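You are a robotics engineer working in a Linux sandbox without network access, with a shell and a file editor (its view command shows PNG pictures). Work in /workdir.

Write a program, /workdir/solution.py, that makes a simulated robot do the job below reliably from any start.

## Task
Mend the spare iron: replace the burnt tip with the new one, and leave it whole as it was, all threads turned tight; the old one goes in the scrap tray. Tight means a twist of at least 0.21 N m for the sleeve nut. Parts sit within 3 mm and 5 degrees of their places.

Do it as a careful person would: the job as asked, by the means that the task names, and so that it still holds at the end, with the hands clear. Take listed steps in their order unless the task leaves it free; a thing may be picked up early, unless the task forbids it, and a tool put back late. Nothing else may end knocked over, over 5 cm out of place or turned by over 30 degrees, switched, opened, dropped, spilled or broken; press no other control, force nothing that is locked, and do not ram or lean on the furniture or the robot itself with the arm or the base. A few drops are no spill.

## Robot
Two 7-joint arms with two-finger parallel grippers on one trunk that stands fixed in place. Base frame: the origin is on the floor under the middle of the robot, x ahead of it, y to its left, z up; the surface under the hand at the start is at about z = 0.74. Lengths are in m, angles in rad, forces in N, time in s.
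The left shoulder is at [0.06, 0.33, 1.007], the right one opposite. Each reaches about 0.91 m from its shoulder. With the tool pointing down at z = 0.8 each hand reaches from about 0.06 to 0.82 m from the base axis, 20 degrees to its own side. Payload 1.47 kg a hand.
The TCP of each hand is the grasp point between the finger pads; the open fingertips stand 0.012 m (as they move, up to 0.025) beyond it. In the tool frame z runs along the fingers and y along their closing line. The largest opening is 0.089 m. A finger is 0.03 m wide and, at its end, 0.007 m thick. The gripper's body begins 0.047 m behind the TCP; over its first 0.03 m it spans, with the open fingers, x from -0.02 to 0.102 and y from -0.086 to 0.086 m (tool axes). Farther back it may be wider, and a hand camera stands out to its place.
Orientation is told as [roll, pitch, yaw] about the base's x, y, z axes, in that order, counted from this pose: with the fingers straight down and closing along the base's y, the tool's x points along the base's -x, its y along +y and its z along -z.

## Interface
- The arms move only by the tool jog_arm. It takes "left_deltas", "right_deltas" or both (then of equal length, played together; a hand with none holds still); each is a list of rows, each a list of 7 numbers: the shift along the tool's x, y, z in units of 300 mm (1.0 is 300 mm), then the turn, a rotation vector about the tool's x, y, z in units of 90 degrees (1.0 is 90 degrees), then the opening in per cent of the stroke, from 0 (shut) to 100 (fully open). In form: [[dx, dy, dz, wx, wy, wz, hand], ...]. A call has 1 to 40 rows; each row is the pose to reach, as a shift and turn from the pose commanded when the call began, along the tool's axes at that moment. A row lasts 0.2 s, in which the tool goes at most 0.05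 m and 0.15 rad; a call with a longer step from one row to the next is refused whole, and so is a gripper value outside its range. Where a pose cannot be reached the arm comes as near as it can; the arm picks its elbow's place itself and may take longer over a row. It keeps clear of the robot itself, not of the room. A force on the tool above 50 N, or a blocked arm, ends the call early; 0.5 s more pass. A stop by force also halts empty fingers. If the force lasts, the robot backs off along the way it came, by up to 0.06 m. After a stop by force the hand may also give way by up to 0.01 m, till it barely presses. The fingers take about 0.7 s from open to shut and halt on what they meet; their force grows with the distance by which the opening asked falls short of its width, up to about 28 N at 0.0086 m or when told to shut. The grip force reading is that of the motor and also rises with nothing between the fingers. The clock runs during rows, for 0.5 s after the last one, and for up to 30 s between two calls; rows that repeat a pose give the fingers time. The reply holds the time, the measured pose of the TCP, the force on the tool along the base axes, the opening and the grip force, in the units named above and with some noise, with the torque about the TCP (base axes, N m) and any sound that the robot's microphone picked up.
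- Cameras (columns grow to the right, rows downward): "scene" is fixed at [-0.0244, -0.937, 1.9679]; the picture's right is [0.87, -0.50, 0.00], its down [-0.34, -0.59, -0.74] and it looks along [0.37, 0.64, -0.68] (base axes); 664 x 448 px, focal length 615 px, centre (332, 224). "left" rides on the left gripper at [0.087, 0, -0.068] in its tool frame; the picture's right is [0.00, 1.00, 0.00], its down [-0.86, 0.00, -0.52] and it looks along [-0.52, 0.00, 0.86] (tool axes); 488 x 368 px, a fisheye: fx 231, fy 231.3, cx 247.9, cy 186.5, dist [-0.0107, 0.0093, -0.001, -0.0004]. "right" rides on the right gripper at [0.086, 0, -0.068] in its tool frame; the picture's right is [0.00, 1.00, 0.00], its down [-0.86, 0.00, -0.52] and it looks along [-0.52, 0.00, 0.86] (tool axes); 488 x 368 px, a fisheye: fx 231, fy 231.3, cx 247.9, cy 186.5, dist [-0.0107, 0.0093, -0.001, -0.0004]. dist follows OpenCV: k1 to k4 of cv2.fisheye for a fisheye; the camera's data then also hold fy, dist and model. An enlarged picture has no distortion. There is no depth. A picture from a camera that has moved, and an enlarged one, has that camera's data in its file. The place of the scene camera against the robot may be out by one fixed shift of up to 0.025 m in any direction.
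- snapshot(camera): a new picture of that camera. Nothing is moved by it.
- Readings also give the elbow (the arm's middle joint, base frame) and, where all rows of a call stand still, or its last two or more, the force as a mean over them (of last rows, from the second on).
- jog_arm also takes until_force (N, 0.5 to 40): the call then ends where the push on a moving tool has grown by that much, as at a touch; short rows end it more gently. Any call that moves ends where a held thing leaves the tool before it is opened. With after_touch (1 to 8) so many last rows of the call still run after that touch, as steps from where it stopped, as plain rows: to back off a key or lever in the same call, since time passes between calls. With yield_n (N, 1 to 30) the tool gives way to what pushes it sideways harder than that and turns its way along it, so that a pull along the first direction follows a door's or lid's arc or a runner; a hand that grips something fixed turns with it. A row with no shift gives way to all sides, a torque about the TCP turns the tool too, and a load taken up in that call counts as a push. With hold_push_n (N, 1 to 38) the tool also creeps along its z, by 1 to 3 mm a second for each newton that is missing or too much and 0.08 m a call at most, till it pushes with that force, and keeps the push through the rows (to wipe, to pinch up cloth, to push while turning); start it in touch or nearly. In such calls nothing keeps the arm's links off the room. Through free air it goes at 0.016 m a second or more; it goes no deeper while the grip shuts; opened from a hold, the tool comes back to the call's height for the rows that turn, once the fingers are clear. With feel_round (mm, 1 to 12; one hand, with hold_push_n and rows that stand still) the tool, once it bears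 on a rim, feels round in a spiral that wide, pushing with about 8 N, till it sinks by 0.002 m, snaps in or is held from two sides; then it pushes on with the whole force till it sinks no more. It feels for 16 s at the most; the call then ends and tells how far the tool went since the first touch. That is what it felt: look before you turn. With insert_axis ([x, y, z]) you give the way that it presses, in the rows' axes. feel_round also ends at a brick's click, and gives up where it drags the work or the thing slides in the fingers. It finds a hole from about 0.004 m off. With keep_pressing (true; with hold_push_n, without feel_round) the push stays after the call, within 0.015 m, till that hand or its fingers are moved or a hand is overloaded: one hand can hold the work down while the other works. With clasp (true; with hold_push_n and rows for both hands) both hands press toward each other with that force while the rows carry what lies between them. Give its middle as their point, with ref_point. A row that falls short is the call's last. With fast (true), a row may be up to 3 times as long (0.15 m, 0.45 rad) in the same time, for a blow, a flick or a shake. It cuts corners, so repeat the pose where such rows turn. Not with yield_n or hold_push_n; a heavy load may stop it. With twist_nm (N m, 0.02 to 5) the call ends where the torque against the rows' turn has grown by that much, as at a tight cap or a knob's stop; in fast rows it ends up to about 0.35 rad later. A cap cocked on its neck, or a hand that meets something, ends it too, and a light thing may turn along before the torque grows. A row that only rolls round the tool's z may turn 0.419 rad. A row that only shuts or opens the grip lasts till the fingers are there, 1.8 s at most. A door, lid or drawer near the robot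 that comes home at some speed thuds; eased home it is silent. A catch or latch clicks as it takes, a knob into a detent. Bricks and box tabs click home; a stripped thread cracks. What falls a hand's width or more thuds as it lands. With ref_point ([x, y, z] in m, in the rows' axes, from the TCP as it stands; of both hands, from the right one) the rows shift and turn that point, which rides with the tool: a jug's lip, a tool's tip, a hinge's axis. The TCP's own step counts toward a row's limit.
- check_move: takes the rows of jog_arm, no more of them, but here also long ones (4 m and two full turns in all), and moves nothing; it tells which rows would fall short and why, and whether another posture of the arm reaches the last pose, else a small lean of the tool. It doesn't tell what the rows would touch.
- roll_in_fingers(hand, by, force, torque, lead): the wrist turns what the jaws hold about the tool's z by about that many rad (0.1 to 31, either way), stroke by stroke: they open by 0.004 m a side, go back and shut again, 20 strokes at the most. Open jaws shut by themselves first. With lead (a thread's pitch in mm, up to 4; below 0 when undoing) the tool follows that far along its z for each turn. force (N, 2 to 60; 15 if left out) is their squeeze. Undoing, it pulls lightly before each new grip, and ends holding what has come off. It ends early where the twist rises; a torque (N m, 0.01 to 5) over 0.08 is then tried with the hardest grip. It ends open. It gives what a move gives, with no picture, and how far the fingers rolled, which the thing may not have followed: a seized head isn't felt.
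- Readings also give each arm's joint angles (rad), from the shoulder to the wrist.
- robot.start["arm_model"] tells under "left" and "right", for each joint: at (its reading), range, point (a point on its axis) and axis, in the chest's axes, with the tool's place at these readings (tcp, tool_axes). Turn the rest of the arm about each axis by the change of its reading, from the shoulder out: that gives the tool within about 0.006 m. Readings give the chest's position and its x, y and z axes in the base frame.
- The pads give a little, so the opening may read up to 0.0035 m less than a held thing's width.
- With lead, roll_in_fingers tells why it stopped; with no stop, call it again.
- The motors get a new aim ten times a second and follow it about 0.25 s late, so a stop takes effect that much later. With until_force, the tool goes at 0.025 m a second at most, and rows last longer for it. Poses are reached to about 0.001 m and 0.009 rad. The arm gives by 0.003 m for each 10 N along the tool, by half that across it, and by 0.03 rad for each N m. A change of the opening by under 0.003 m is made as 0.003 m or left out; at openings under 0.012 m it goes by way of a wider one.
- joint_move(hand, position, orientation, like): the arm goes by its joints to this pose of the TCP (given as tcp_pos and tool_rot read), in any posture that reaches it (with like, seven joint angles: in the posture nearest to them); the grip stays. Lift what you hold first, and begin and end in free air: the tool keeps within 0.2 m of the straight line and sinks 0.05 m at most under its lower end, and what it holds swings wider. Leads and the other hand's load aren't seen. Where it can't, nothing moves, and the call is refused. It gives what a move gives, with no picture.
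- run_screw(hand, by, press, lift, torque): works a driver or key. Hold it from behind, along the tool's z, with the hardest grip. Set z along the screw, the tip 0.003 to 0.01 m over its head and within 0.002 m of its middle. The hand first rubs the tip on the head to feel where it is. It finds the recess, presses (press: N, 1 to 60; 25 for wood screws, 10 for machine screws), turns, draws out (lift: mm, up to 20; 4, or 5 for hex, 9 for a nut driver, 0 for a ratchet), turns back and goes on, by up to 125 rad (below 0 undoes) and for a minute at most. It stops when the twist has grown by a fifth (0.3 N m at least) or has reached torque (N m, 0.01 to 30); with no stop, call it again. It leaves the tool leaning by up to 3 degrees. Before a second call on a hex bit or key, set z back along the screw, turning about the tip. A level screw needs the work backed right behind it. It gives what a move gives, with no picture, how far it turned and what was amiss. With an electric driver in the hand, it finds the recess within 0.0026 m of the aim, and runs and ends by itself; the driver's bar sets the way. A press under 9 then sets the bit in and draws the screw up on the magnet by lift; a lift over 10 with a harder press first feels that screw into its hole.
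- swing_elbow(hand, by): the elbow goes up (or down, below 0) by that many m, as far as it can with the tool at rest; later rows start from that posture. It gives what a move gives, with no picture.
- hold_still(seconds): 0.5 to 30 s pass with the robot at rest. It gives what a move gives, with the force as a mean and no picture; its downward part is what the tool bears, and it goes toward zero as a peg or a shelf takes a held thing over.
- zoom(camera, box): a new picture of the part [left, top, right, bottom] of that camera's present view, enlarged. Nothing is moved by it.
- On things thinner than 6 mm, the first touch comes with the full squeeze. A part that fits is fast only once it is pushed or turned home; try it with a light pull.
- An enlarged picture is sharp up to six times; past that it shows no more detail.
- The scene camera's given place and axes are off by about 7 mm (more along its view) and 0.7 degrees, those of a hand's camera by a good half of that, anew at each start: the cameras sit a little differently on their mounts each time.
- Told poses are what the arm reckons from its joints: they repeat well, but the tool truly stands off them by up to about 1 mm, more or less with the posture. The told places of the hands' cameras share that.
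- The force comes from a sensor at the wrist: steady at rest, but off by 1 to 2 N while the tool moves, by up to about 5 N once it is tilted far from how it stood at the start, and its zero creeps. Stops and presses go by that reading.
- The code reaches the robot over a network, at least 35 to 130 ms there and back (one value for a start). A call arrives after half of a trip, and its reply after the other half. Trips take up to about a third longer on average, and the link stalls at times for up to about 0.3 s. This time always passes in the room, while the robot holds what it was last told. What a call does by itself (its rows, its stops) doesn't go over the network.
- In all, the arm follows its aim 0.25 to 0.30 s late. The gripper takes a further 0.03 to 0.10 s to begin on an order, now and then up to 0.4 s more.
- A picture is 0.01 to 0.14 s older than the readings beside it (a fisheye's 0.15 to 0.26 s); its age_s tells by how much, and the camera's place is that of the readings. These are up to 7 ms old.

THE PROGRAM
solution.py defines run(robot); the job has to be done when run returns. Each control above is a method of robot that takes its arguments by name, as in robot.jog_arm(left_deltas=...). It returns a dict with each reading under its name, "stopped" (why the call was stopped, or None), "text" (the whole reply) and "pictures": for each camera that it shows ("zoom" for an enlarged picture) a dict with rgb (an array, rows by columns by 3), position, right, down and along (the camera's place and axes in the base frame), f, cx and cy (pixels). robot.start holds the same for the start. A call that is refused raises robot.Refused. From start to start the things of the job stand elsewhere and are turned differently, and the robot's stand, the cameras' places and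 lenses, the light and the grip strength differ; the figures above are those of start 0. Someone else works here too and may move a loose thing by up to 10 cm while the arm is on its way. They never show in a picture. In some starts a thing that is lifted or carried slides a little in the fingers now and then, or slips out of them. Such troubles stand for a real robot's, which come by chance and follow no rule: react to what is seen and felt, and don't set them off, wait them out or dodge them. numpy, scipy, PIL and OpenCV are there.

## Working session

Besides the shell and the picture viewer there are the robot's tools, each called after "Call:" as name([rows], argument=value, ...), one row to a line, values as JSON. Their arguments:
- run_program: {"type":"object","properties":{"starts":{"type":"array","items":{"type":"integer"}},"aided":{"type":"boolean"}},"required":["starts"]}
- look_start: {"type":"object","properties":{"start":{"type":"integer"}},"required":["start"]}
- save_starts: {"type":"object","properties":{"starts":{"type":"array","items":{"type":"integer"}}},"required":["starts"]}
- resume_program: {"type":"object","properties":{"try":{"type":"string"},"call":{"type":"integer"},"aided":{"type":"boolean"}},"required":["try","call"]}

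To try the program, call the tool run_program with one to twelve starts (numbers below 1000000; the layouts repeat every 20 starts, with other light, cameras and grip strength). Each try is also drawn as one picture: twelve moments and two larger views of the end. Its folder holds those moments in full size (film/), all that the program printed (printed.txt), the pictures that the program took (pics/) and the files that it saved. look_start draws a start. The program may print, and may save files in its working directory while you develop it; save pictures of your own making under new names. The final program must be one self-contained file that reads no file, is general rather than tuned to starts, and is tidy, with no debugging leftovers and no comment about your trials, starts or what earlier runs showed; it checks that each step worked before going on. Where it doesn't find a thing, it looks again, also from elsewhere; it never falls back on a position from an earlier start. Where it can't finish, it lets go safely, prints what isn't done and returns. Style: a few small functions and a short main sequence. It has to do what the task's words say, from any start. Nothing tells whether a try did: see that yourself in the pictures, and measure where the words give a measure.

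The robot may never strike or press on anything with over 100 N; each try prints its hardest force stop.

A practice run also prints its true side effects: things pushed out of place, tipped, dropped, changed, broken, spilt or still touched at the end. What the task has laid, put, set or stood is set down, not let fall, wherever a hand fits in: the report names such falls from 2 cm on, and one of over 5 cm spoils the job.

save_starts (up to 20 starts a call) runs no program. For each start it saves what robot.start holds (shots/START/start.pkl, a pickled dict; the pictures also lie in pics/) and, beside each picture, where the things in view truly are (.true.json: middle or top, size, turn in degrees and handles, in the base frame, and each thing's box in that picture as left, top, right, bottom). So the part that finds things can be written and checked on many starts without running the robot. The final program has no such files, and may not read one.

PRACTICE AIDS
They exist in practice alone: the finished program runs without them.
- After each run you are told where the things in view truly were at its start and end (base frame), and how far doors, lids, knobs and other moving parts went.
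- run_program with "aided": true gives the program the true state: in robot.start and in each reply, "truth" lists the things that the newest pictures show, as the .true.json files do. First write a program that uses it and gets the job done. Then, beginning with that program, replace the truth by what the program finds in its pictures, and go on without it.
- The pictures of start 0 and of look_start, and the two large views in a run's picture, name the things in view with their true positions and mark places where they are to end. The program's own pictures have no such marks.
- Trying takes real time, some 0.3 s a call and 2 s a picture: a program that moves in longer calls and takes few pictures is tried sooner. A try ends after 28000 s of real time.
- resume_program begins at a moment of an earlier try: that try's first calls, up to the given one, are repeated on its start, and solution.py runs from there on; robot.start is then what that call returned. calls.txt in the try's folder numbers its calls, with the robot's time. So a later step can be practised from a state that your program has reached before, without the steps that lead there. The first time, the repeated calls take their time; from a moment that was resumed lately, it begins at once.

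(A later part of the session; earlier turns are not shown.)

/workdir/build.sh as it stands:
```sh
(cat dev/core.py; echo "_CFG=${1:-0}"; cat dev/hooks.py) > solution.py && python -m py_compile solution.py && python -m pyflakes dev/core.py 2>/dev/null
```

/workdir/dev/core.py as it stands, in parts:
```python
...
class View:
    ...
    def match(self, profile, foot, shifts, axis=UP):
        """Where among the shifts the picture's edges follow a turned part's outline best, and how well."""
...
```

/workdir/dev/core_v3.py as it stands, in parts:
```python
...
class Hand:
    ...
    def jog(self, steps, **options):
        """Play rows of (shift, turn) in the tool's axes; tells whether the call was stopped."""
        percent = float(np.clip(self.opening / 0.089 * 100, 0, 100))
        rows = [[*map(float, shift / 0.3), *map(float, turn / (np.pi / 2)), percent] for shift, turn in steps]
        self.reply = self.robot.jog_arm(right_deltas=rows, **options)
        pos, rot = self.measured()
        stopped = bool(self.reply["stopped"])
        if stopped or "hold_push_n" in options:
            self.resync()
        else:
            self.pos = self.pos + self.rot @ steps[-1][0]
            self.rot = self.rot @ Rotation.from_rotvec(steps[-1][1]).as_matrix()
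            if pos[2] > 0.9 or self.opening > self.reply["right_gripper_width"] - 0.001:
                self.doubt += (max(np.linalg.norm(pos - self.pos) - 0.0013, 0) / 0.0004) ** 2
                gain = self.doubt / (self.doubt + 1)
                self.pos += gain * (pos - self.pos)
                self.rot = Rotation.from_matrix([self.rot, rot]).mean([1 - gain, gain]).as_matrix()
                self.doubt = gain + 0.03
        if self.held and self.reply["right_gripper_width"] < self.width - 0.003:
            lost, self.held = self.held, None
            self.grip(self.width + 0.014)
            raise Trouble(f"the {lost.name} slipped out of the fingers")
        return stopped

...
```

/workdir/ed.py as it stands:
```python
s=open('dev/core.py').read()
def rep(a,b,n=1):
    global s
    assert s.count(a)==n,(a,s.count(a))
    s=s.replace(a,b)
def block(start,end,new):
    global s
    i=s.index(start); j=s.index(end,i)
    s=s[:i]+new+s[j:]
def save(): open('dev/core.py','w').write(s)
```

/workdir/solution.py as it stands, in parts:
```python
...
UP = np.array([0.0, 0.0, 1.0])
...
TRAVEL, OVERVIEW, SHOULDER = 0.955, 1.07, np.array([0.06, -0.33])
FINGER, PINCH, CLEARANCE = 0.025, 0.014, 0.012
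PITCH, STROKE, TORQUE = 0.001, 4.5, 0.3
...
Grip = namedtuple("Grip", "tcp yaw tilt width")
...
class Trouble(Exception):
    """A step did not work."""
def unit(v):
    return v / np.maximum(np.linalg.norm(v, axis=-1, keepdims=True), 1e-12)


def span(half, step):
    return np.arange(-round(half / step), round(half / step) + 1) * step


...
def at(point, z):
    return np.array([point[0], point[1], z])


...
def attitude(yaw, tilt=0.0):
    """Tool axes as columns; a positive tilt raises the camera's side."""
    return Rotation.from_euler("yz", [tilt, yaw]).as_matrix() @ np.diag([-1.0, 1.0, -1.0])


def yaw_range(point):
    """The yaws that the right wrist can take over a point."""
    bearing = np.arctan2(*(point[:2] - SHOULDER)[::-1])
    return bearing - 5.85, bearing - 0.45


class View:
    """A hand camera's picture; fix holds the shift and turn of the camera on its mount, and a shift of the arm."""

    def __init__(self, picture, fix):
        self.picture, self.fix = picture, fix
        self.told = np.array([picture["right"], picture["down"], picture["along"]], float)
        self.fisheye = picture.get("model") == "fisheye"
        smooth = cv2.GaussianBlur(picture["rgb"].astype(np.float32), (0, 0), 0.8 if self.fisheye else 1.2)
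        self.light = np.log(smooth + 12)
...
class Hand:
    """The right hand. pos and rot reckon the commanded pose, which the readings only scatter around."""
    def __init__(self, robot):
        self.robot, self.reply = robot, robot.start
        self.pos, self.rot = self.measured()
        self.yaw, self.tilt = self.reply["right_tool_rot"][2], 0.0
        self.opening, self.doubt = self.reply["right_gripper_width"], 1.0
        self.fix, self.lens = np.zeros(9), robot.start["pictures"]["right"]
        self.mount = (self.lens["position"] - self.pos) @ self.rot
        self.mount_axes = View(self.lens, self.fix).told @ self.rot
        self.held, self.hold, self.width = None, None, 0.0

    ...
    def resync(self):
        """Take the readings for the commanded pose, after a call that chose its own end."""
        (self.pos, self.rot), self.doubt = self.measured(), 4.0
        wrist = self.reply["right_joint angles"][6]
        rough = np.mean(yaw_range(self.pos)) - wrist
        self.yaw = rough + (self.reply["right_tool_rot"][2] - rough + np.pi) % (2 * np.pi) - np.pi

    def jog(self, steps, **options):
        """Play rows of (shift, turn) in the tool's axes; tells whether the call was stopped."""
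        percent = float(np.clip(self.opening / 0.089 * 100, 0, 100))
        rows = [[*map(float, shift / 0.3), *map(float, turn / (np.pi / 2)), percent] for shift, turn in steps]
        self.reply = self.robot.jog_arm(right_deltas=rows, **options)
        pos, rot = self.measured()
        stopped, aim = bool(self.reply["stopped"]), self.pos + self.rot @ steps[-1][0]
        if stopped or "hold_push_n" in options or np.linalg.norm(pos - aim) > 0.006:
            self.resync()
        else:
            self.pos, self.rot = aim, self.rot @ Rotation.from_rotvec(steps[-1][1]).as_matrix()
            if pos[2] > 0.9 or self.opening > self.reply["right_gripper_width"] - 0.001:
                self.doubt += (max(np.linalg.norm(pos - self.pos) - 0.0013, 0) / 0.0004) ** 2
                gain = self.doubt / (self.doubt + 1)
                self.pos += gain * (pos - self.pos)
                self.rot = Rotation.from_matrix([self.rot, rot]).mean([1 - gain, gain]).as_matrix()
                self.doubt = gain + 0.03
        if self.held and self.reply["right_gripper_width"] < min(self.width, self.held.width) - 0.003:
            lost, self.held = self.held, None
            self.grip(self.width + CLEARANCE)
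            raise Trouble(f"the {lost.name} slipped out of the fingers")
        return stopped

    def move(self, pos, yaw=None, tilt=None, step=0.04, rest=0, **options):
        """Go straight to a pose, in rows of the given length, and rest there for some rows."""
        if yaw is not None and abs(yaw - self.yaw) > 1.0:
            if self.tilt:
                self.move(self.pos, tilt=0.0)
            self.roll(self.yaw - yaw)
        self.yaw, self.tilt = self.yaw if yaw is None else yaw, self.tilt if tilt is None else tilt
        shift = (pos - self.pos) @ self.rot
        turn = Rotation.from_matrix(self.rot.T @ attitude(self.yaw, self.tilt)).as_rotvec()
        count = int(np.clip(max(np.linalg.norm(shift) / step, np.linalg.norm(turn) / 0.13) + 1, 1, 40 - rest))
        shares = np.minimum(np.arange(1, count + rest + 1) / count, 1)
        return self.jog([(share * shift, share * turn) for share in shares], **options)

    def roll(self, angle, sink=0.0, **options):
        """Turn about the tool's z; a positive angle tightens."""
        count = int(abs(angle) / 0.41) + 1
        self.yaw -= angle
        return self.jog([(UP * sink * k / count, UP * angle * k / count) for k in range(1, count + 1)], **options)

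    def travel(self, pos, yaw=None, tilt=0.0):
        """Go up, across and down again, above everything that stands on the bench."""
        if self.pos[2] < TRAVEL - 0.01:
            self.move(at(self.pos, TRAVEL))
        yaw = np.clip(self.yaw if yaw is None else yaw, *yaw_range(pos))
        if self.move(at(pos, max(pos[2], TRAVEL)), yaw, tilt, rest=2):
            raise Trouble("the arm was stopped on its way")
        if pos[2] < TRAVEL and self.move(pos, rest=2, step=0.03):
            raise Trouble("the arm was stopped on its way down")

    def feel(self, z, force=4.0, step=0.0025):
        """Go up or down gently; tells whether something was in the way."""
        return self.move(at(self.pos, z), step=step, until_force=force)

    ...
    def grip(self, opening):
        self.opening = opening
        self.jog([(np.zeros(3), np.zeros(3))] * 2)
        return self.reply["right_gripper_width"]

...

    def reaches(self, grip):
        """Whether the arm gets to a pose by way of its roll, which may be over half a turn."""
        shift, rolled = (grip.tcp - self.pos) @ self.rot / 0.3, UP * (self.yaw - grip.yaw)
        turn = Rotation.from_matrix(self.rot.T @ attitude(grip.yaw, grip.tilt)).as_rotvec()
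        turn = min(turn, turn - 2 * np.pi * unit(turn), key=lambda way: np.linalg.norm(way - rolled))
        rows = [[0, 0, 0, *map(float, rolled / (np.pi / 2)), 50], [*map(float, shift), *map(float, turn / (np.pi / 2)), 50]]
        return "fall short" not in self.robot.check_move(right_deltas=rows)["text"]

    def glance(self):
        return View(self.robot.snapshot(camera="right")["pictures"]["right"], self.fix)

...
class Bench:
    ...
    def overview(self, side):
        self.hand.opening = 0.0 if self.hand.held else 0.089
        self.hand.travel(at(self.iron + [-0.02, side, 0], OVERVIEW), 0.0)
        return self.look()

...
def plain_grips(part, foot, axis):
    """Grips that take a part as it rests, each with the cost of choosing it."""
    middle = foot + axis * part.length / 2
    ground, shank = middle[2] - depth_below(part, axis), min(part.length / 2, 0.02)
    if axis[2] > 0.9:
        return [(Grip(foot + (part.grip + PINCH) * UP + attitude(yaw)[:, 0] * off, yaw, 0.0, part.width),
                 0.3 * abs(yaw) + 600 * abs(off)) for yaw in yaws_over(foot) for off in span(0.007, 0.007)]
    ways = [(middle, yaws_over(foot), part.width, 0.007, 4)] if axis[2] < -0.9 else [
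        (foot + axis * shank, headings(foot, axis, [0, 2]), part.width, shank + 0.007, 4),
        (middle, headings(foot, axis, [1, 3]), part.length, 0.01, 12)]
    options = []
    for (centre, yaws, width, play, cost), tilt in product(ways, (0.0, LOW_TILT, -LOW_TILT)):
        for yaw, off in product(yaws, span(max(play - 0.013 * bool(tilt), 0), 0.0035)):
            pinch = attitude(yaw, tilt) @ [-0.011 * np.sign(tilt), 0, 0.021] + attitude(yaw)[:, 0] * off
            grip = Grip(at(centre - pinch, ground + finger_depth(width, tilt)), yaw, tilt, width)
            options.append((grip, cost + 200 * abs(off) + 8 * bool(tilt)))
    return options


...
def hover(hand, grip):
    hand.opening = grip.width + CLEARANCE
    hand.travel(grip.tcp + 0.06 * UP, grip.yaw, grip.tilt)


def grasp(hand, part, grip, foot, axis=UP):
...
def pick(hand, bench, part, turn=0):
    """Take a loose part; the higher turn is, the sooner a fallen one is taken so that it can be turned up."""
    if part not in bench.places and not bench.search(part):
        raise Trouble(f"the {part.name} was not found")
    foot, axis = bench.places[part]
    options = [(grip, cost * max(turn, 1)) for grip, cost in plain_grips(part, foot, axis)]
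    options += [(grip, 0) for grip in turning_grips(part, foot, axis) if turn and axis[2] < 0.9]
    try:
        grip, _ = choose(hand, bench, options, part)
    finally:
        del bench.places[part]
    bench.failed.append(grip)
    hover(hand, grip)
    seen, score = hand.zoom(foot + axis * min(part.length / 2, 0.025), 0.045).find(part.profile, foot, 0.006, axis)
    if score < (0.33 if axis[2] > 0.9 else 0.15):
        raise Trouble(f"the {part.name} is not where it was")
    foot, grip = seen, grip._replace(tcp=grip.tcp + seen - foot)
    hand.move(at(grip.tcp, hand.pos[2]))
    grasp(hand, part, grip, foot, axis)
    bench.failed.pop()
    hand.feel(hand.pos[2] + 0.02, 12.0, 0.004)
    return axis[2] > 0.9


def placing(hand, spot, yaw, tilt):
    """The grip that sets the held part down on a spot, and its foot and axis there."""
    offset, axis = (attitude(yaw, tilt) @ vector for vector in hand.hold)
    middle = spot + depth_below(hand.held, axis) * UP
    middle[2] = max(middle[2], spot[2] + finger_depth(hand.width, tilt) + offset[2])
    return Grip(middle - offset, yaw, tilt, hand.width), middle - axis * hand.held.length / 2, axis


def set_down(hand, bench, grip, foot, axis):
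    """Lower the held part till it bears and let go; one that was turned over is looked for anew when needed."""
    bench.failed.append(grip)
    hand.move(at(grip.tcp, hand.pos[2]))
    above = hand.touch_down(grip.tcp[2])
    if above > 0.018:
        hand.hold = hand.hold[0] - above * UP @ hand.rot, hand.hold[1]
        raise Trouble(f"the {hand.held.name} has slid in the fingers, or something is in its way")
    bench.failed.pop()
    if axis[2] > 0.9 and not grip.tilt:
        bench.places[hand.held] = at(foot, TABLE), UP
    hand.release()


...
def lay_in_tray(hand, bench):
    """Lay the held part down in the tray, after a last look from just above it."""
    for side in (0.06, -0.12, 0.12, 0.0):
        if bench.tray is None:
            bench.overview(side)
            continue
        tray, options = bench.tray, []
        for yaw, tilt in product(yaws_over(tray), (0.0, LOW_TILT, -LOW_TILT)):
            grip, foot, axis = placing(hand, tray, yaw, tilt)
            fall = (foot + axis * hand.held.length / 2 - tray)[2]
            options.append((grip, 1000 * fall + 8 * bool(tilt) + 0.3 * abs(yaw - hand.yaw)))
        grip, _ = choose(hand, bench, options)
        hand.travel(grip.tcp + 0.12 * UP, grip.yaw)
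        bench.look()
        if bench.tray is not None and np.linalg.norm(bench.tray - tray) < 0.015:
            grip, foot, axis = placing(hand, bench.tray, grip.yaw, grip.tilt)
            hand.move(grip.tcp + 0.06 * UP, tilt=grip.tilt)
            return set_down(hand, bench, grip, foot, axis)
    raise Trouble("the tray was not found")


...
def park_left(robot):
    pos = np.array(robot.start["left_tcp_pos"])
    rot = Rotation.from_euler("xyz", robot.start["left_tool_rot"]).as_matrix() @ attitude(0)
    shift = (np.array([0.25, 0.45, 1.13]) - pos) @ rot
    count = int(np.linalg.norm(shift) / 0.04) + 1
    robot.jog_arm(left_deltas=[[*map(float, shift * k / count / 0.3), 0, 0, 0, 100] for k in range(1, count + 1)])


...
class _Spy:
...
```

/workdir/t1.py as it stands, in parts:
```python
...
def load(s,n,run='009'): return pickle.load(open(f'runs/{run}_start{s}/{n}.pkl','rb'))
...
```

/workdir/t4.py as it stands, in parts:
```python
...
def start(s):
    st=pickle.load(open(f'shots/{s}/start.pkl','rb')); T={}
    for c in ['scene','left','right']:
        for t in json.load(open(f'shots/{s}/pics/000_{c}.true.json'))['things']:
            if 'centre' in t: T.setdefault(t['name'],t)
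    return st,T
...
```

View /workdir/runs/023_start35/film.png

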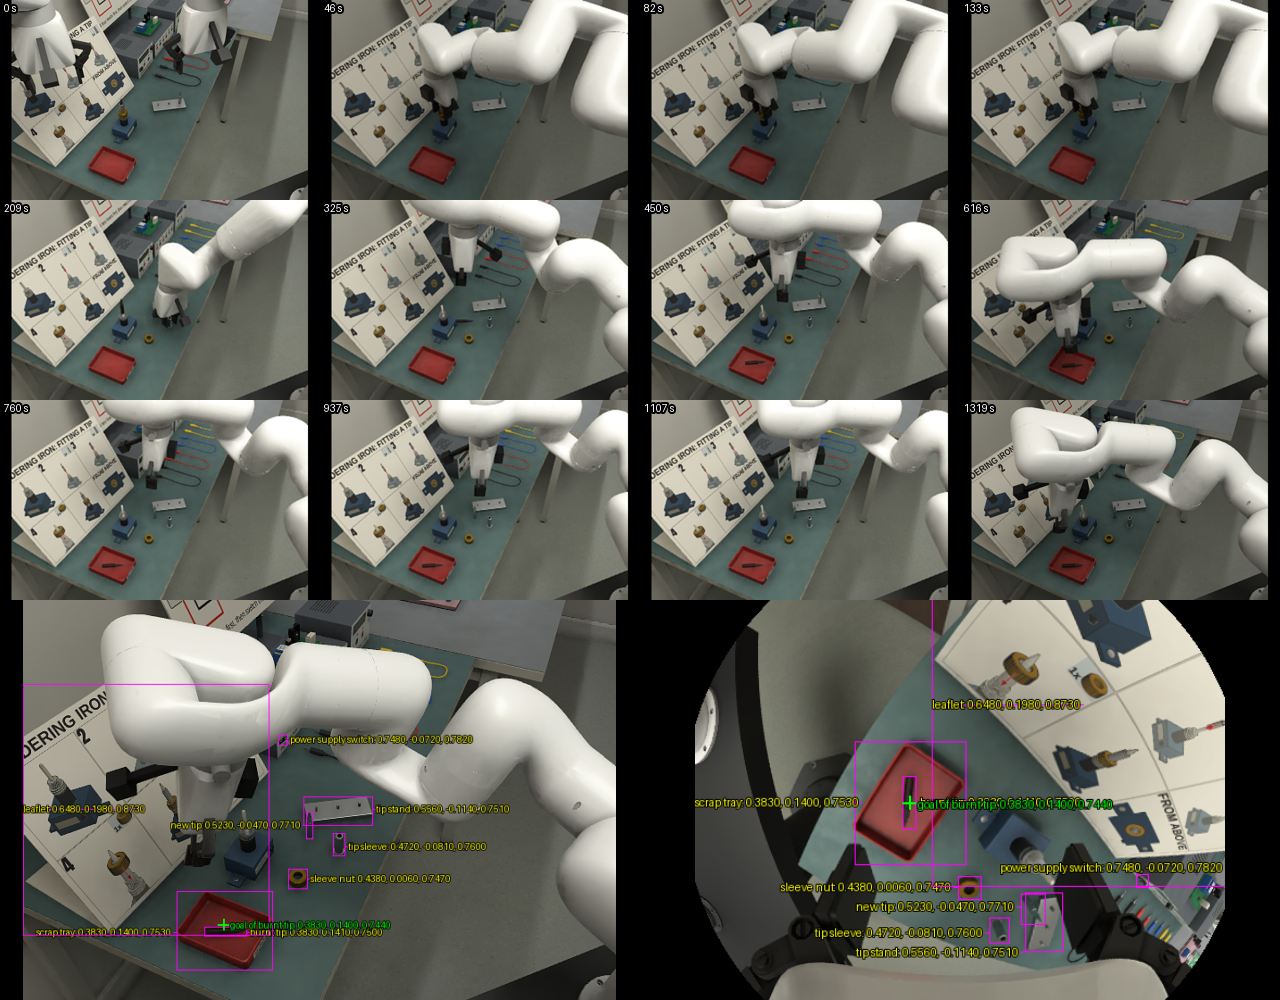

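```bash
cd /workdir; L=runs/023_start35/log.txt; grep -n -E '<< calibrate|<< feel_axis' $L | cut -c1-200; awk '/>> lay_in_tray/{c++} c==2' $L | grep -E 'snapshot' | head -5 | tr '\n' ' '; echo; awk '/>> lay_in_tray/{c++} c==3' $L | grep -E 'snapshot|zoom|recognise|TRUE' | head -24 | cut -c1-100; awk '/>> fit/{c++} c==1' $L | head -32 | cut -c1-140
```

```text
35:<< calibrate ([0.5057, 0.068, 0.83],0.0001142) [-0.0019, 0.0026, 0.0018, -0.0051, -0.0077, -0.0044, 0.0, 0.0, 0.0]
59:<< feel_axis [0.505, 0.0671, 0.83] 
 #189 snapshot {'camera': 'right'}   #193 snapshot {'camera': 'right'}   #197 snapshot {'camera': 'right'}   #201 snapshot {'camera': 'right'}   #203 snapshot {'camera': 'right'}  
 #241 snapshot {'camera': 'right'} 
      TRUE burnt tip [0.39, 0.129, 0.749] tilt 90 yaw -16.0
 #251 zoom {'camera': 'right', 'box': [348, 177, 488, 338]} 
 #255 snapshot {'camera': 'right'} 
 #256 zoom {'camera': 'right', 'box': [320, 135, 432, 247]} 
<< recognise (0.2451,[0.5244, 0.0547, 0.7454],[0.6799, -0.7333, 0.0]) 
 #257 zoom {'camera': 'right', 'box': [250, 174, 363, 287]} 
<< recognise (0,[0.4149, 0.025, 0.7454],[0.9602, -0.2794, 0.0]) 
 #258 zoom {'camera': 'right', 'box': [294, 179, 399, 284]} 
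<< recognise (0.3683,[0.496, 0.0001, 0.74],[0.0, 0.0, 1.0]) 
 #259 zoom {'camera': 'right', 'box': [312, 114, 431, 233]} 
<< recognise (0.2655,[0.5539, 0.0677, 0.7454],[-0.7237, 0.6901, 0.0]) 
 #260 zoom {'camera': 'right', 'box': [331, 152, 436, 257]} 
<< recognise (0,[0.5086, 0.0278, 0.7454],[0.5292, -0.8485, 0.0]) 
 #261 zoom {'camera': 'right', 'box': [291, 90, 420, 219]} 
<< recognise (0.2663,[0.508, 0.1115, 0.74],[0.0, 0.0, 1.0]) 
 #262 zoom {'camera': 'right', 'box': [435, 158, 488, 240]} 
<< recognise (0.2678,[0.7913, -0.0707, 0.7454],[-0.9243, 0.3817, 0.0]) 
 #263 zoom {'camera': 'right', 'box': [422, 189, 488, 271]} 
<< recognise (0,[0.7676, -0.1173, 0.7454],[-0.9587, -0.2844, 0.0]) 
 #264 zoom {'camera': 'right', 'box': [274, 115, 401, 242]} 
<< recognise (0.2783,[0.5124, 0.0995, 0.7454],[-0.6907, -0.7232, 0.0]) 
 #268 snapshot {'camera': 'right'} 
 #269 zoom {'camera': 'right', 'box': [248, 169, 358, 279]} 
>> fit
 #552 jog_ t707 n4 g0  p 0.5467 -0.1514 0.9426 r 0.0 0.004 -2.292 F 0.3 0.3 0.4 T 0.0 w 0.0108 27.9 q7 -3.063 
 #553 jog_ t708 n8 g0  p 0.5252 -0.0555 0.946 r 0.009 0.01 -2.294 F 0.0 0.6 0.2 T 0.01 w 0.0108 28.1 q7 -3.049 
 #554 jog_ t709 n5 g0  p 0.523 -0.0459 0.9448 r 0.007 0.01 -2.294 F 0.0 0.1 0.6 T 0.0 w 0.0108 27.8 q7 -3.051 
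 #555 jog_ t716 n32 g0 {'until_force': 4.0} p 0.5232 -0.0458 0.868 r 0.003 -0.002 -2.293 F 0.1 -0.3 0.0 T 0.01 w 0.0108 27.8 q7 -2.958 
 #556 jog_ t717 n2 g26  p 0.5231 -0.0457 0.868 r 0.003 -0.002 -2.293 F 0.09 -0.35 0.24 T 0.0 w 0.0229 0.0 q7 -2.958  heard: thud
      TRUE new tip [0.523, -0.047, 0.771] tilt 0 yaw -14.0
 #557 jog_ t720 n11 g26 {'until_force': 6.0} p 0.5227 -0.0458 0.9176 r 0.003 0.0 -2.293 F 0.3 -0.2 0.3 T 0.0 w 0.0231 0.0 q7 -3.014 
>> put_on new tip
 #558 jog_ t721 n1 g26  p 0.5211 -0.0459 0.9431 r 0.0 0.007 -2.293 F 0.2 0.0 0.0 T 0.0 w 0.0229 0.0 q7 -3.046 
 #559 jog_ t722 n6 g26  p 0.5211 -0.0471 0.9428 r 0.0 0.007 -2.267 F 0.4 -0.5 0.1 T 0.0 w 0.0231 0.1 q7 -3.063 
 #560 jog_ t723 n18 g26  p 0.5192 -0.0464 0.9429 r 0.0 0.007 -2.241 F 0.4 0.1 0.0 T 0.0 w 0.0229 0.1 q7 -3.077 
 #561 zoom {'camera': 'right', 'box': [45, 0, 215, 160]} 
   ONIRON 5.4 ([0.5049, 0.066, 0.8288],0.0268)
>> pick new tip 1
>> search new tip
 #562 jog_ t724 n1 g100  p 0.5184 -0.0467 0.9467 r 0.005 0.014 -2.239 F 0.3 0.0 0.4 T 0.0 w 0.0889 0.0 q7 -3.067 
 #563 jog_ t725 n6 g100  p 0.5173 -0.0468 0.9464 r 0.005 0.014 -2.222 F -0.3 0.3 0.3 T 0.0 w 0.0889 0.0 q7 -3.077 
 #564 jog_ t726 n18 g100  p 0.5157 -0.0473 0.9463 r 0.007 0.017 -2.199 F 0.5 -0.2 0.6 T 0.0 w 0.0889 0.0 q7 -3.063 
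 #565 snapshot {'camera': 'right'} 
 #566 zoom {'camera': 'right', 'box': [238, 97, 371, 230]} 
<< find ([0.551, -0.1498, 0.752],0.04194) 
<< find ([0.5654, -0.1227, 0.752],0.1422) 
<< find ([0.5665, -0.0628, 0.752],0.09932) 
 #567 zoom {'camera': 'right', 'box': [125, 0, 237, 88]} 
<< recognise (0.235,[0.5111, 0.1138, 0.7454],[0.7087, -0.7055, 0.0]) 
 #568 zoom {'camera': 'right', 'box': [307, 183, 389, 265]} 
<< recognise (0,[0.5734, -0.2795, 0.74],[0.0, 0.0, 1.0]) 
 #569 zoom {'camera': 'right', 'box': [121, 77, 229, 184]} 
<< recognise (0.1563,[0.4843, 0.0438, 0.7454],[-0.6071, -0.7946, 0.0]) 
 #570 zoom {'camera': 'right', 'box': [33, 35, 125, 127]} 
<< recognise (0,[0.3931, 0.1699, 0.7494],[-0.2978, -0.9546, 0.0]) 
```

```bash
cd /workdir; cat > t18.py <<'E'
import re,sys,glob,numpy as np
for d in sorted(glob.glob(f'runs/{sys.argv[1]}')):
    out=[];prev=False
    for l in open(d+'/log.txt'):
        m=re.match(r' #(\d+) .* p (\S+) (\S+) (\S+) r (\S+) (\S+) (\S+) .* q7 (\S+)',l)
        if m:
            n=int(m[1]); x,y,z,r,p,w,q=map(float,m.groups()[1:])
            e=(np.arctan2(y+.33,x-.06)-3.15-w-q+np.pi)%(2*np.pi)-np.pi
            if abs(p)<0.1:
                bad=abs(e)>0.7
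                if bad!=prev: out.append((n,round(e,2)))
                prev=bad
    if out: print(d,out[:12])
E
python t18.py '02[023]_*'; python t18.py '01[27]_*'; grep -E '^ #(2[2-5][0-9]) ' runs/023_start35/log.txt | cut -c1-190 | sed -e 's/ F .* q7/ q7/'
```

```text
runs/022_start27 [(320, np.float64(0.92)), (321, np.float64(0.21)), (355, np.float64(0.73)), (357, np.float64(0.26)), (360, np.float64(0.73)), (362, np.float64(0.28)), (365, np.float64(0.73)), (367, np.float64(0.28)), (370, np.float64(0.73)), (372, np.float64(0.27)), (375, np.float64(0.73)), (377, np.float64(0.27))]
runs/023_start26 [(230, np.float64(-0.76)), (236, np.float64(-0.67)), (239, np.float64(-0.7)), (243, np.float64(-0.67)), (249, np.float64(-0.72)), (253, np.float64(-0.17)), (255, np.float64(-0.76)), (258, np.float64(-0.16)), (260, np.float64(-0.77)), (263, np.float64(-0.16)), (265, np.float64(-0.77)), (268, np.float64(-0.16))]
runs/023_start33 [(230, np.float64(-0.84)), (238, np.float64(-0.68)), (240, np.float64(-0.73)), (242, np.float64(-0.7)), (249, np.float64(-0.74)), (257, np.float64(-0.65)), (259, np.float64(-0.71)), (261, np.float64(-0.67)), (272, np.float64(-0.77)), (278, np.float64(-0.67)), (281, np.float64(-0.73)), (283, np.float64(-0.69))]
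runs/023_start34 [(257, np.float64(-0.71)), (265, np.float64(-0.61))]
runs/023_start35 [(162, np.float64(2.76))]
runs/012_start1 [(92, np.float64(0.7)), (98, np.float64(0.69))]
runs/012_start11 [(32, np.float64(0.72)), (34, np.float64(0.35))]
runs/012_start3 [(30, np.float64(0.72)), (34, np.float64(0.32)), (36, np.float64(0.74)), (40, np.float64(0.28)), (42, np.float64(0.73)), (46, np.float64(0.26)), (48, np.float64(0.73)), (52, np.float64(0.27)), (54, np.float64(0.73)), (58, np.float64(0.27)), (60, np.float64(0.73)), (64, np.float64(0.26))]
runs/012_start6 [(175, np.float64(-0.84)), (180, np.float64(-0.24)), (182, np.float64(-0.8)), (185, np.float64(-0.25)), (187, np.float64(-0.81)), (190, np.float64(-0.27)), (192, np.float64(-0.81)), (195, np.float64(-0.28)), (197, np.float64(-0.81)), (200, np.float64(-0.28)), (202, np.float64(-0.81)), (205, np.float64(-0.3))]
runs/012_start9 [(154, np.float64(0.74)), (157, np.float64(0.64))]
runs/017_start3 [(54, np.float64(0.71)), (59, np.float64(0.31)), (61, np.float64(0.73)), (65, np.float64(0.28)), (67, np.float64(0.73)), (71, np.float64(0.26)), (73, np.float64(0.73)), (77, np.float64(0.27)), (79, np.float64(0.73)), (83, np.float64(0.27)), (85, np.float64(0.73)), (89, np.float64(0.27))]
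 #220 snapshot {'camera': 'right'} 
 #221 zoom {'camera': 'right', 'box': [104, 190, 192, 277]} 
 #222 zoom {'camera': 'right', 'box': [304, 186, 391, 274]} 
 #223 zoom {'camera': 'right', 'box': [178, 48, 283, 153]} 
 #224 zoom {'camera': 'right', 'box': [147, 135, 247, 236]} 
 #225 zoom {'camera': 'right', 'box': [197, 117, 301, 222]} 
 #226 check_move {} every row is in reach
 #227 jog_ t324 n8 g26  p 0.514 -0.0067 0.9542 r -0.004 -0.325 1.211 q7 -0.141 
 #228 jog_ t325 n5 g26  p 0.5162 -0.0028 0.9541 r -0.005 -0.086 1.225 q7 -0.374 
 #229 jog_ t327 n7 g26  p 0.5191 -0.0006 0.8257 r -0.004 -0.003 1.217 q7 -0.281 
 #230 zoom {'camera': 'right', 'box': [186, 121, 307, 242]} 
 #231 jog_ t328 n1 g26  p 0.5191 -0.0006 0.8258 r -0.004 -0.003 1.217 q7 -0.281 
 #232 jog_ t331 n10 g26 {'until_force': 4.0} p 0.5194 -0.0009 0.7766 r -0.002 -0.003 1.217 q7 -0.251 
 #233 jog_ t334 n22 g26 {'until_force': 3.0} p 0.5195 0.0003 0.7654 r 0.002 -0.004 1.218 q7 -0.26 | stopped in row 10 (right hand): the force on the tool c
 #234 jog_ t334 n1 g26  p 0.5193 0.0 0.7665 r 0.002 -0.004 1.218 q7 -0.26 
 #235 jog_ t336 n2 g0  p 0.5193 0.0001 0.7664 r 0.004 0.005 1.218 q7 -0.272 
 #236 jog_ t338 n6 g0 {'until_force': 12.0} p 0.5193 0.0003 0.7869 r 0.002 0.005 1.218 q7 -0.276 
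 #237 check_move {} every row is in reach
 #238 jog_ t339 n5 g0  p 0.5192 -0.0002 0.8709 r -0.005 0.0 1.218 q7 -0.3 
 #239 jog_ t341 n8 g0  p 0.4591 0.063 0.9088 r -0.005 -0.011 1.295 q7 -0.279 
 #240 jog_ t342 n6 g0  p 0.4284 0.0967 0.9042 r -0.014 -0.021 1.295 q7 -0.159 
 #241 snapshot {'camera': 'right'} 
 #242 jog_ t343 n3 g0  p 0.3922 0.1345 0.845 r 0.0 -0.009 1.297 q7 -0.101 
 #243 jog_ t344 n1 g0  p 0.3907 0.1351 0.8463 r 0.0 -0.009 1.297 q7 -0.072 
 #244 jog_ t347 n13 g0 {'until_force': 4.0} p 0.3903 0.1356 0.7815 r -0.002 0.003 1.298 q7 -0.002 
 #245 jog_ t350 n25 g0 {'until_force': 3.0} p 0.3907 0.135 0.7702 r -0.002 0.003 1.298 q7 0.0 | stopped in row 10 (right hand): the force on the tool chan
 #246 jog_ t351 n2 g26  p 0.3907 0.135 0.7702 r -0.002 0.003 1.298 q7 0.0 
 #247 jog_ t354 n11 g26 {'until_force': 6.0} p 0.3905 0.1354 0.8199 r -0.002 0.003 1.298 q7 -0.058 
 #248 jog_ t355 n4 g26  p 0.3893 0.1332 0.8644 r -0.003 -0.009 1.298 q7 -0.089 
 #249 jog_ t357 n13 g26  p 0.389 0.1322 0.8647 r 0.002 0.014 -1.897 q7 -3.056 
 #250 jog_ t358 n15 g26  p 0.3895 0.1294 0.866 r 0.002 0.014 -1.868 q7 -3.068 
 #251 zoom {'camera': 'right', 'box': [348, 177, 488, 338]} 
 #252 jog_ t360 n3 g100  p 0.3887 0.1277 0.8753 r 0.004 0.016 -1.866 q7 -3.06 
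 #253 jog_ t360 n5 g100  p 0.3874 0.1272 0.8754 r 0.003 0.016 -1.839 q7 -3.068 
 #254 jog_ t361 n15 g100  p 0.3878 0.1258 0.8764 r 0.012 0.023 -1.822 q7 -3.054 
 #255 snapshot {'camera': 'right'} 
 #256 zoom {'camera': 'right', 'box': [320, 135, 432, 247]} 
 #257 zoom {'camera': 'right', 'box': [250, 174, 363, 287]} 
 #258 zoom {'camera': 'right', 'box': [294, 179, 399, 284]} 
 #259 zoom {'camera': 'right', 'box': [312, 114, 431, 233]} 
```

```bash
cd /workdir; grep -E '^ #(14[0-9]|15[0-9]|16[0-9]|17[0-9]) (jog|check)|###' runs/023_start35/log.txt | cut -c1-200 | sed -e 's/ F .* q7/ q7/' | head -34; python - <<'E'
import pickle
s=pickle.load(open('shots/0/start.pkl','rb')); m=s['arm_model']['right']; print(m)
E
```

```text
 #140 jog_ t208 n30 g0 {'until_force': 3.0} p 0.4712 -0.0813 0.7781 r -0.003 -0.002 0.093 q7 -2.714 | stopped in row 10 (right hand): the force on the tool changed by
 #141 jog_ t209 n2 g29  p 0.4712 -0.0813 0.7781 r -0.003 -0.002 0.093 q7 -2.714 
 #142 jog_ t212 n11 g29 {'until_force': 6.0} p 0.4711 -0.081 0.8284 r 0.002 0.005 0.092 q7 -2.71 
 #143 jog_ t213 n4 g29  p 0.4709 -0.0817 0.9554 r 0.002 0.003 0.092 q7 -2.697 
 #144 jog_ t215 n6 g29  p 0.5046 0.0675 0.9546 r -0.001 0.002 0.01 q7 -2.423 
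 #146 jog_ t216 n3 g29  p 0.5046 0.0676 0.9546 r -0.002 0.002 0.0 q7 -2.414 
 #148 jog_ t218 n6 g26  p 0.5053 0.0668 0.9552 r -0.005 0.003 -2.423 q7 -0.093 
 #149 jog_ t221 n11 g26  p 0.4953 0.0593 0.955 r -0.003 1.044 -2.424 q7 -0.155 
 #150 jog_ t223 n4 g26  p 0.4958 0.0592 0.9238 r -0.003 1.044 -2.424 q7 -0.175 
 #151 jog_ t226 n13 g26 {'until_force': 4.0} p 0.4958 0.0594 0.8634 r -0.003 1.044 -2.423 q7 -0.202 
 #152 jog_ t227 n2 g0  p 0.4957 0.0593 0.8632 r -0.002 1.044 -2.423 q7 -0.202 
 #153 jog_ t232 n18 g0 {'until_force': 12.0} p 0.4952 0.0593 0.9336 r -0.003 1.044 -2.423 q7 -0.168 
 #154 check_move {} every row is in reach
 #155 jog_ t233 n1 g0  p 0.4957 0.0588 0.9549 r -0.003 1.044 -2.424 q7 -0.152 
 #156 jog_ t235 n4 g0  p 0.3808 0.1399 0.9544 r 0.002 0.801 -2.419 q7 -1.59 
 #157 jog_ t236 n2 g26  p 0.3805 0.1387 0.9545 r 0.002 0.801 -2.419 q7 -1.587  heard: thud
### DROPPED burnt tip
 #158 jog_ t237 n2 g0  p 0.3805 0.1387 0.9545 r 0.002 0.801 -2.419 q7 -1.587 
 #159 jog_ t238 n2 g26  p 0.3805 0.1387 0.9545 r 0.002 0.801 -2.419 q7 -1.587 
 #160 jog_ t239 n1 g26 {'until_force': 12.0} p 0.3805 0.1387 0.9545 r 0.002 0.801 -2.419 q7 -1.587 
 #161 jog_ t241 n7 g26  p 0.38 0.1395 0.9545 r 0.0 0.11 -2.415 q7 -2.712 
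 #162 jog_ t242 n6 g26  p 0.3791 0.1382 0.9546 r 0.056 0.099 -1.878 q7 -3.056 
 #163 jog_ t243 n11 g26  p 0.3824 0.1259 0.9539 r 0.057 0.094 -1.786 q7 -3.063 
 #165 jog_ t245 n5 g100  p 0.3812 0.1252 0.9526 r 0.065 0.093 -1.759 q7 -3.072 
 #166 jog_ t246 n15 g100  p 0.3812 0.1252 0.9525 r 0.065 0.093 -1.759 q7 -3.072 
 #175 check_move {} every row is in reach
 #176 jog_ t263 n8 g26  p 0.455 0.2091 0.9555 r 0.014 0.497 -2.288 q7 -2.693 
 #177 jog_ t265 n7 g26  p 0.4648 0.22 0.8286 r 0.007 0.524 -2.286 q7 -2.396 
 #179 jog_ t266 n1 g26  p 0.4634 0.2205 0.829 r -0.004 0.52 -2.292 q7 -2.398 
{'at': [0.60458, -0.11816, -0.08988, 1.92196, -0.011, 1.33779, -2.6241], 'range': [[-3.05433, 3.05433], [-2.02458, 2.05949], [-3.05433, 3.05433], [-0.05236, 3.15905], [-3.05433, 3.05433], [-1.65806, 3.10669], [-3.05433, 3.05433]], 'point': [[0.06, -0.33, 0.0], [0.06, -0.33, 0.0], [0.0316, -0.3496, 0.291], [0.077, -0.324, 0.2971], [0.3825, -0.151, 0.2933], [0.3825, -0.151, 0.2933], [0.4485, -0.1134, 0.1963]], 'axis': [[0.0, 0.0, 1.0], [-0.5684, 0.8228, 0.0], [-0.097, -0.067, 0.993], [-0.4927, 0.8702, 0.0106], [0.8454, 0.4815, -0.2313], [-0.4949, 0.8689, -0.0002], [-0.0003, -0.0004, -1.0]], 'slides': [False, False, False, False, False, False, False], 'tcp': [0.4485, -0.1134, 0.0465], 'tool_axes': [[-1.0, -0.0003, 0.0003], [-0.0003, 1.0, -0.0004], [-0.0003, -0.0004, -1.0]]}
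```

```bash
cd /workdir; python - <<'E'
exec(open('ed.py').read())
block('        stopped, aim = bool(','            if pos[2] > 0.9 or self.opening','''        self.pos = self.pos + self.rot @ steps[-1][0]
        self.rot = self.rot @ Rotation.from_rotvec(steps[-1][1]).as_matrix()
        self.astray = np.linalg.norm(pos - self.pos) > 0.006 or np.abs(rot - self.rot).max() > 0.06
        stopped = bool(self.reply["stopped"])
        if stopped or self.astray or "hold_push_n" in options:
            self.resync()
        else:
''')
rep('''        else:
            if pos[2] > 0.9 or self.opening > self.reply["right_gripper_width"] - 0.001:
                self.doubt += (max(np.linalg.norm(pos - self.pos) - 0.0013, 0) / 0.0004) ** 2
                gain = self.doubt / (self.doubt + 1)
                self.pos += gain * (pos - self.pos)
                self.rot = Rotation.from_matrix([self.rot, rot]).mean([1 - gain, gain]).as_matrix()
                self.doubt = gain + 0.03
''','''        elif pos[2] > 0.9 or self.opening > self.reply["right_gripper_width"] - 0.001:
            self.doubt += (max(np.linalg.norm(pos - self.pos) - 0.0013, 0) / 0.0004) ** 2
            gain = self.doubt / (self.doubt + 1)
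            self.pos += gain * (pos - self.pos)
            self.rot = Rotation.from_matrix([self.rot, rot]).mean([1 - gain, gain]).as_matrix()
            self.doubt = gain + 0.03
''')
rep('self.opening, self.doubt = self.reply["right_gripper_width"], 1.0','self.opening, self.doubt, self.astray = self.reply["right_gripper_width"], 1.0, False')
rep('''            if self.tilt:
                self.move(self.pos, tilt=0.0)
            self.roll(self.yaw - yaw)
''','''            self.roll(self.yaw - np.clip(yaw, *yaw_range(self.pos)))
''')
block("    def travel(self","    def feel(self",'''    def route(self, pos, yaw, tilt):
        """Up, across and down again; the hand tilts only on the spot, or else the wrist may flip over."""
        start, end = (at(point, max(point[2], TRAVEL)) for point in (self.pos, pos))
        legs = [(start, self.yaw, self.tilt, self.pos[2] < TRAVEL - 0.01), (start, self.yaw, 0.0, self.tilt),
                (end, yaw, 0.0, True), (end, yaw, tilt, tilt), (pos, yaw, tilt, pos[2] < TRAVEL)]
        return [pose for *pose, needed in legs if needed]

    def travel(self, pos, yaw=None, tilt=0.0):
        """Go to a pose above everything that stands on the bench; an arm that falls short starts afresh."""
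        poses = self.route(pos, np.clip(self.yaw, *yaw_range(pos)) if yaw is None else yaw, tilt)
        for pose in poses:
            if self.move(*pose, rest=2 * (pose is poses[-1])):
                raise Trouble("the arm was stopped on its way")
            if self.astray:
                self.go_home()
                raise Trouble("the arm fell short of its aim")

    def go_home(self):
        start = self.robot.start
        self.feel(max(self.pos[2], TRAVEL), 12.0, 0.005)
        self.reply = self.robot.joint_move(hand="right", position=start["right_tcp_pos"],
                                           orientation=start["right_tool_rot"], like=start["right_joint angles"])
        self.tilt = 0.0
        self.resync()

''')
block("    def reaches(self, grip):","    def glance",'''    def reaches(self, grip):
        """Whether the arm can travel to a pose; its roll may be over half a turn."""
        rows = []
        for pos, yaw, tilt in self.route(*grip[:3]):
            turn = Rotation.from_matrix(self.rot.T @ attitude(yaw, tilt)).as_rotvec()
            turn = min(turn, turn - 2 * np.pi * unit(turn), key=lambda way: abs(way[2] - self.yaw + yaw))
            rows.append(row((pos - self.pos) @ self.rot, turn, self.opening))
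        return "fall short" not in self.robot.check_move(right_deltas=rows)["text"]

''')
rep('''        percent = float(np.clip(self.opening / 0.089 * 100, 0, 100))
        rows = [[*map(float, shift / 0.3), *map(float, turn / (np.pi / 2)), percent] for shift, turn in steps]
        self.reply = self.robot.jog_arm(right_deltas=rows, **options)
''','''        self.reply = self.robot.jog_arm(right_deltas=[row(*step, self.opening) for step in steps], **options)
''')
rep('''class View:''','''def row(shift, turn, opening):
    """A row in the robot's units."""
    return [*map(float, shift / 0.3), *map(float, turn / (np.pi / 2)), float(min(opening / STROKE_WIDTH, 1) * 100)]


class View:''')
s=s.replace("STROKE_WIDTH","WIDE_OPEN").replace("else 0.089","else WIDE_OPEN")
rep("FINGER, PINCH, CLEARANCE = 0.025, 0.014, 0.012","FINGER, PINCH, CLEARANCE, WIDE_OPEN = 0.025, 0.014, 0.012, 0.089")
rep("robot.jog_arm(left_deltas=[[*map(float, shift * k / count / 0.3), 0, 0, 0, 100] for k in range(1, count + 1)])","robot.jog_arm(left_deltas=[row(shift * k / count, np.zeros(3), WIDE_OPEN) for k in range(1, count + 1)])")
rep("hand.travel(grip.tcp + 0.12 * UP, grip.yaw)","hand.travel(at(grip.tcp, TRAVEL), grip.yaw)")
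rep('''            grip, foot, axis = placing(hand, bench.tray, grip.yaw, grip.tilt)
            hand.move(grip.tcp + 0.06 * UP, tilt=grip.tilt)
            return set_down(hand, bench, grip, foot, axis)
''','''            return set_down(hand, bench, *placing(hand, bench.tray, grip.yaw, grip.tilt))
''')
rep('''    hand.travel(grip.tcp + 0.06 * UP, grip.yaw, grip.tilt)
    set_down(hand, bench, grip, foot, axis)
''','''    set_down(hand, bench, grip, foot, axis)
''')
rep('''    bench.failed.append(grip)
    hand.move(at(grip.tcp, hand.pos[2]))
''','''    bench.failed.append(grip)
    hand.travel(grip.tcp + 0.06 * UP, grip.yaw, grip.tilt)
    hand.move(at(grip.tcp, hand.pos[2]))
''')
rep('''        for yaw, off in product(yaws, span(max(play - 0.013 * bool(tilt), 0), 0.0035)):
            pinch = attitude(yaw, tilt) @ [-0.011 * np.sign(tilt), 0, 0.021] + attitude(yaw)[:, 0] * off
''','''        for yaw, off, aside in product(yaws, span(max(play - 0.013 * bool(tilt), 0), 0.0035), (0, -0.005, 0.005)):
            pinch = attitude(yaw, tilt) @ [-0.011 * np.sign(tilt), 0, 0.021] + attitude(yaw) @ [off, aside, 0]
''')
rep("cost + 200 * abs(off) + 8 * bool(tilt)","cost + 200 * abs(off) + 800 * abs(aside) + 8 * bool(tilt)")
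save()
E
cat > dev/exp4.py <<'E'

def run(robot):
    robot=_Spy(robot); hand=Hand(robot)
    print(robot.start['right_joint angles'])
    robot.start={**robot.start,'right_tcp_pos':[0.4485,-0.1133,1.0534],'right_tool_rot':[0,0,0],'right_joint angles':[0.604,-0.119,-0.091,1.922,-0.01,1.339,-2.625]}
    for k in range(2):
        try: hand.travel(np.array([0.505,0.067,0.955]),0.0)
        except Trouble as e: print(e)
        print(hand.reply['right_joint angles'],hand.pos,hand.yaw)
    for yaw in (0,-2.4,-4.7):
        print([hand.reaches(Grip(np.array([0.5,-0.05,0.77]),yaw,t,0.01)) for t in (0,-0.52,0.52,1.047)])
E
sh build.sh 0; cat dev/exp4.py >> solution.py; python t17.py | head -4
```

```text
264 9915 0.8865265846252441
20.0 9.6 [0, 0, 0, 0, 10] [0.46   0.0934 0.765 ] -0.19 0.0 0.0107
20.0 9.6 [0, 0, 0, 0, 10] [0.46   0.0934 0.765 ] -3.33 0.0 0.0107
24.0 13.6 [0, 0, 0, 0, 10] [0.4591 0.0885 0.765 ] -0.19 0.0 0.0107
```

Call:
resume_program(try="023_start35", call=166, aided=true)

```text
start 35: the program ran to its end; ended at 256 s after 18 calls; force stops 0; side effects: none; picture: runs/024_start35/film.png
truly, at the start (base frame, m): new tip middle [0.548, -0.153, 0.783], turned -12.0 degrees; tip sleeve middle [0.506, 0.067, 0.851], turned -45.0 degrees; sleeve nut middle [0.506, 0.067, 0.829], turned -45.0 degrees; burnt tip middle [0.506, 0.067, 0.861], turned -45.0 degrees; scrap tray top [0.383, 0.14, 0.744], turned -45.0 degrees; scrap tray middle [0.383, 0.14, 0.753], turned -45.0 degrees; leaflet middle [0.648, 0.198, 0.873], turned -52.0 degrees; tip stand middle [0.556, -0.114, 0.751], turned 78.0 degrees
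truly, at the end (base frame, m): new tip middle [0.548, -0.153, 0.783], turned -12.0 degrees; tip sleeve middle [0.472, -0.081, 0.76], turned -39.0 degrees; sleeve nut middle [0.438, 0.006, 0.747], turned 115.0 degrees; burnt tip middle [0.465, 0.22, 0.746], turned -45.0 degrees; scrap tray top [0.383, 0.14, 0.744], turned -45.0 degrees; leaflet middle [0.648, 0.198, 0.873], turned -52.0 degrees; scrap tray middle [0.383, 0.14, 0.753], turned -45.0 degrees; tip stand middle [0.556, -0.114, 0.751], turned 78.0 degrees; power supply switch middle [0.748, -0.072, 0.782], turned to -12.0 degrees (shut -12.0, open 12.0); black plug middle [0.726, -0.135, 0.746], turned -45.0 degrees; power supply middle [0.833, -0.055, 0.792], turned -45.0 degrees; door lever middle [0.503, 0.731, 1.021], turned to -0.0 degrees (shut 0.0, open 40.0); black test lead middle [0.677, -0.229, 0.743]; black plug middle [0.774, -0.175, 0.746], turned -45.0 degrees
truly, parts that move: door lever turns from 0 (shut) to 40 (open) degrees: -0 at the start, -0 to -0 on the way, -0 at the end; power supply switch turns from -12 (shut) to 12 (open) degrees: -12 at the start, -12 to -12 on the way, -12 at the end
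[0.56, 1.157, 1.443, 0.89, 1.901, -1.648, -3.072]
the arm fell short of its aim
[0.572, -0.12, -0.061, 1.925, -0.005, 1.333, -2.625] [ 0.4484 -0.1138  1.0535] -0.0040000000000000036
[0.684, 0.443, 0.058, 1.489, -0.024, 1.213, -2.402] [0.50427954 0.06748031 0.95435959] 0.0
[True, True, True, False]
[True, True, True, True]
[True, True, True, True]
```

```bash
cd /workdir; sh build.sh 2
```

```text
(no output)
```

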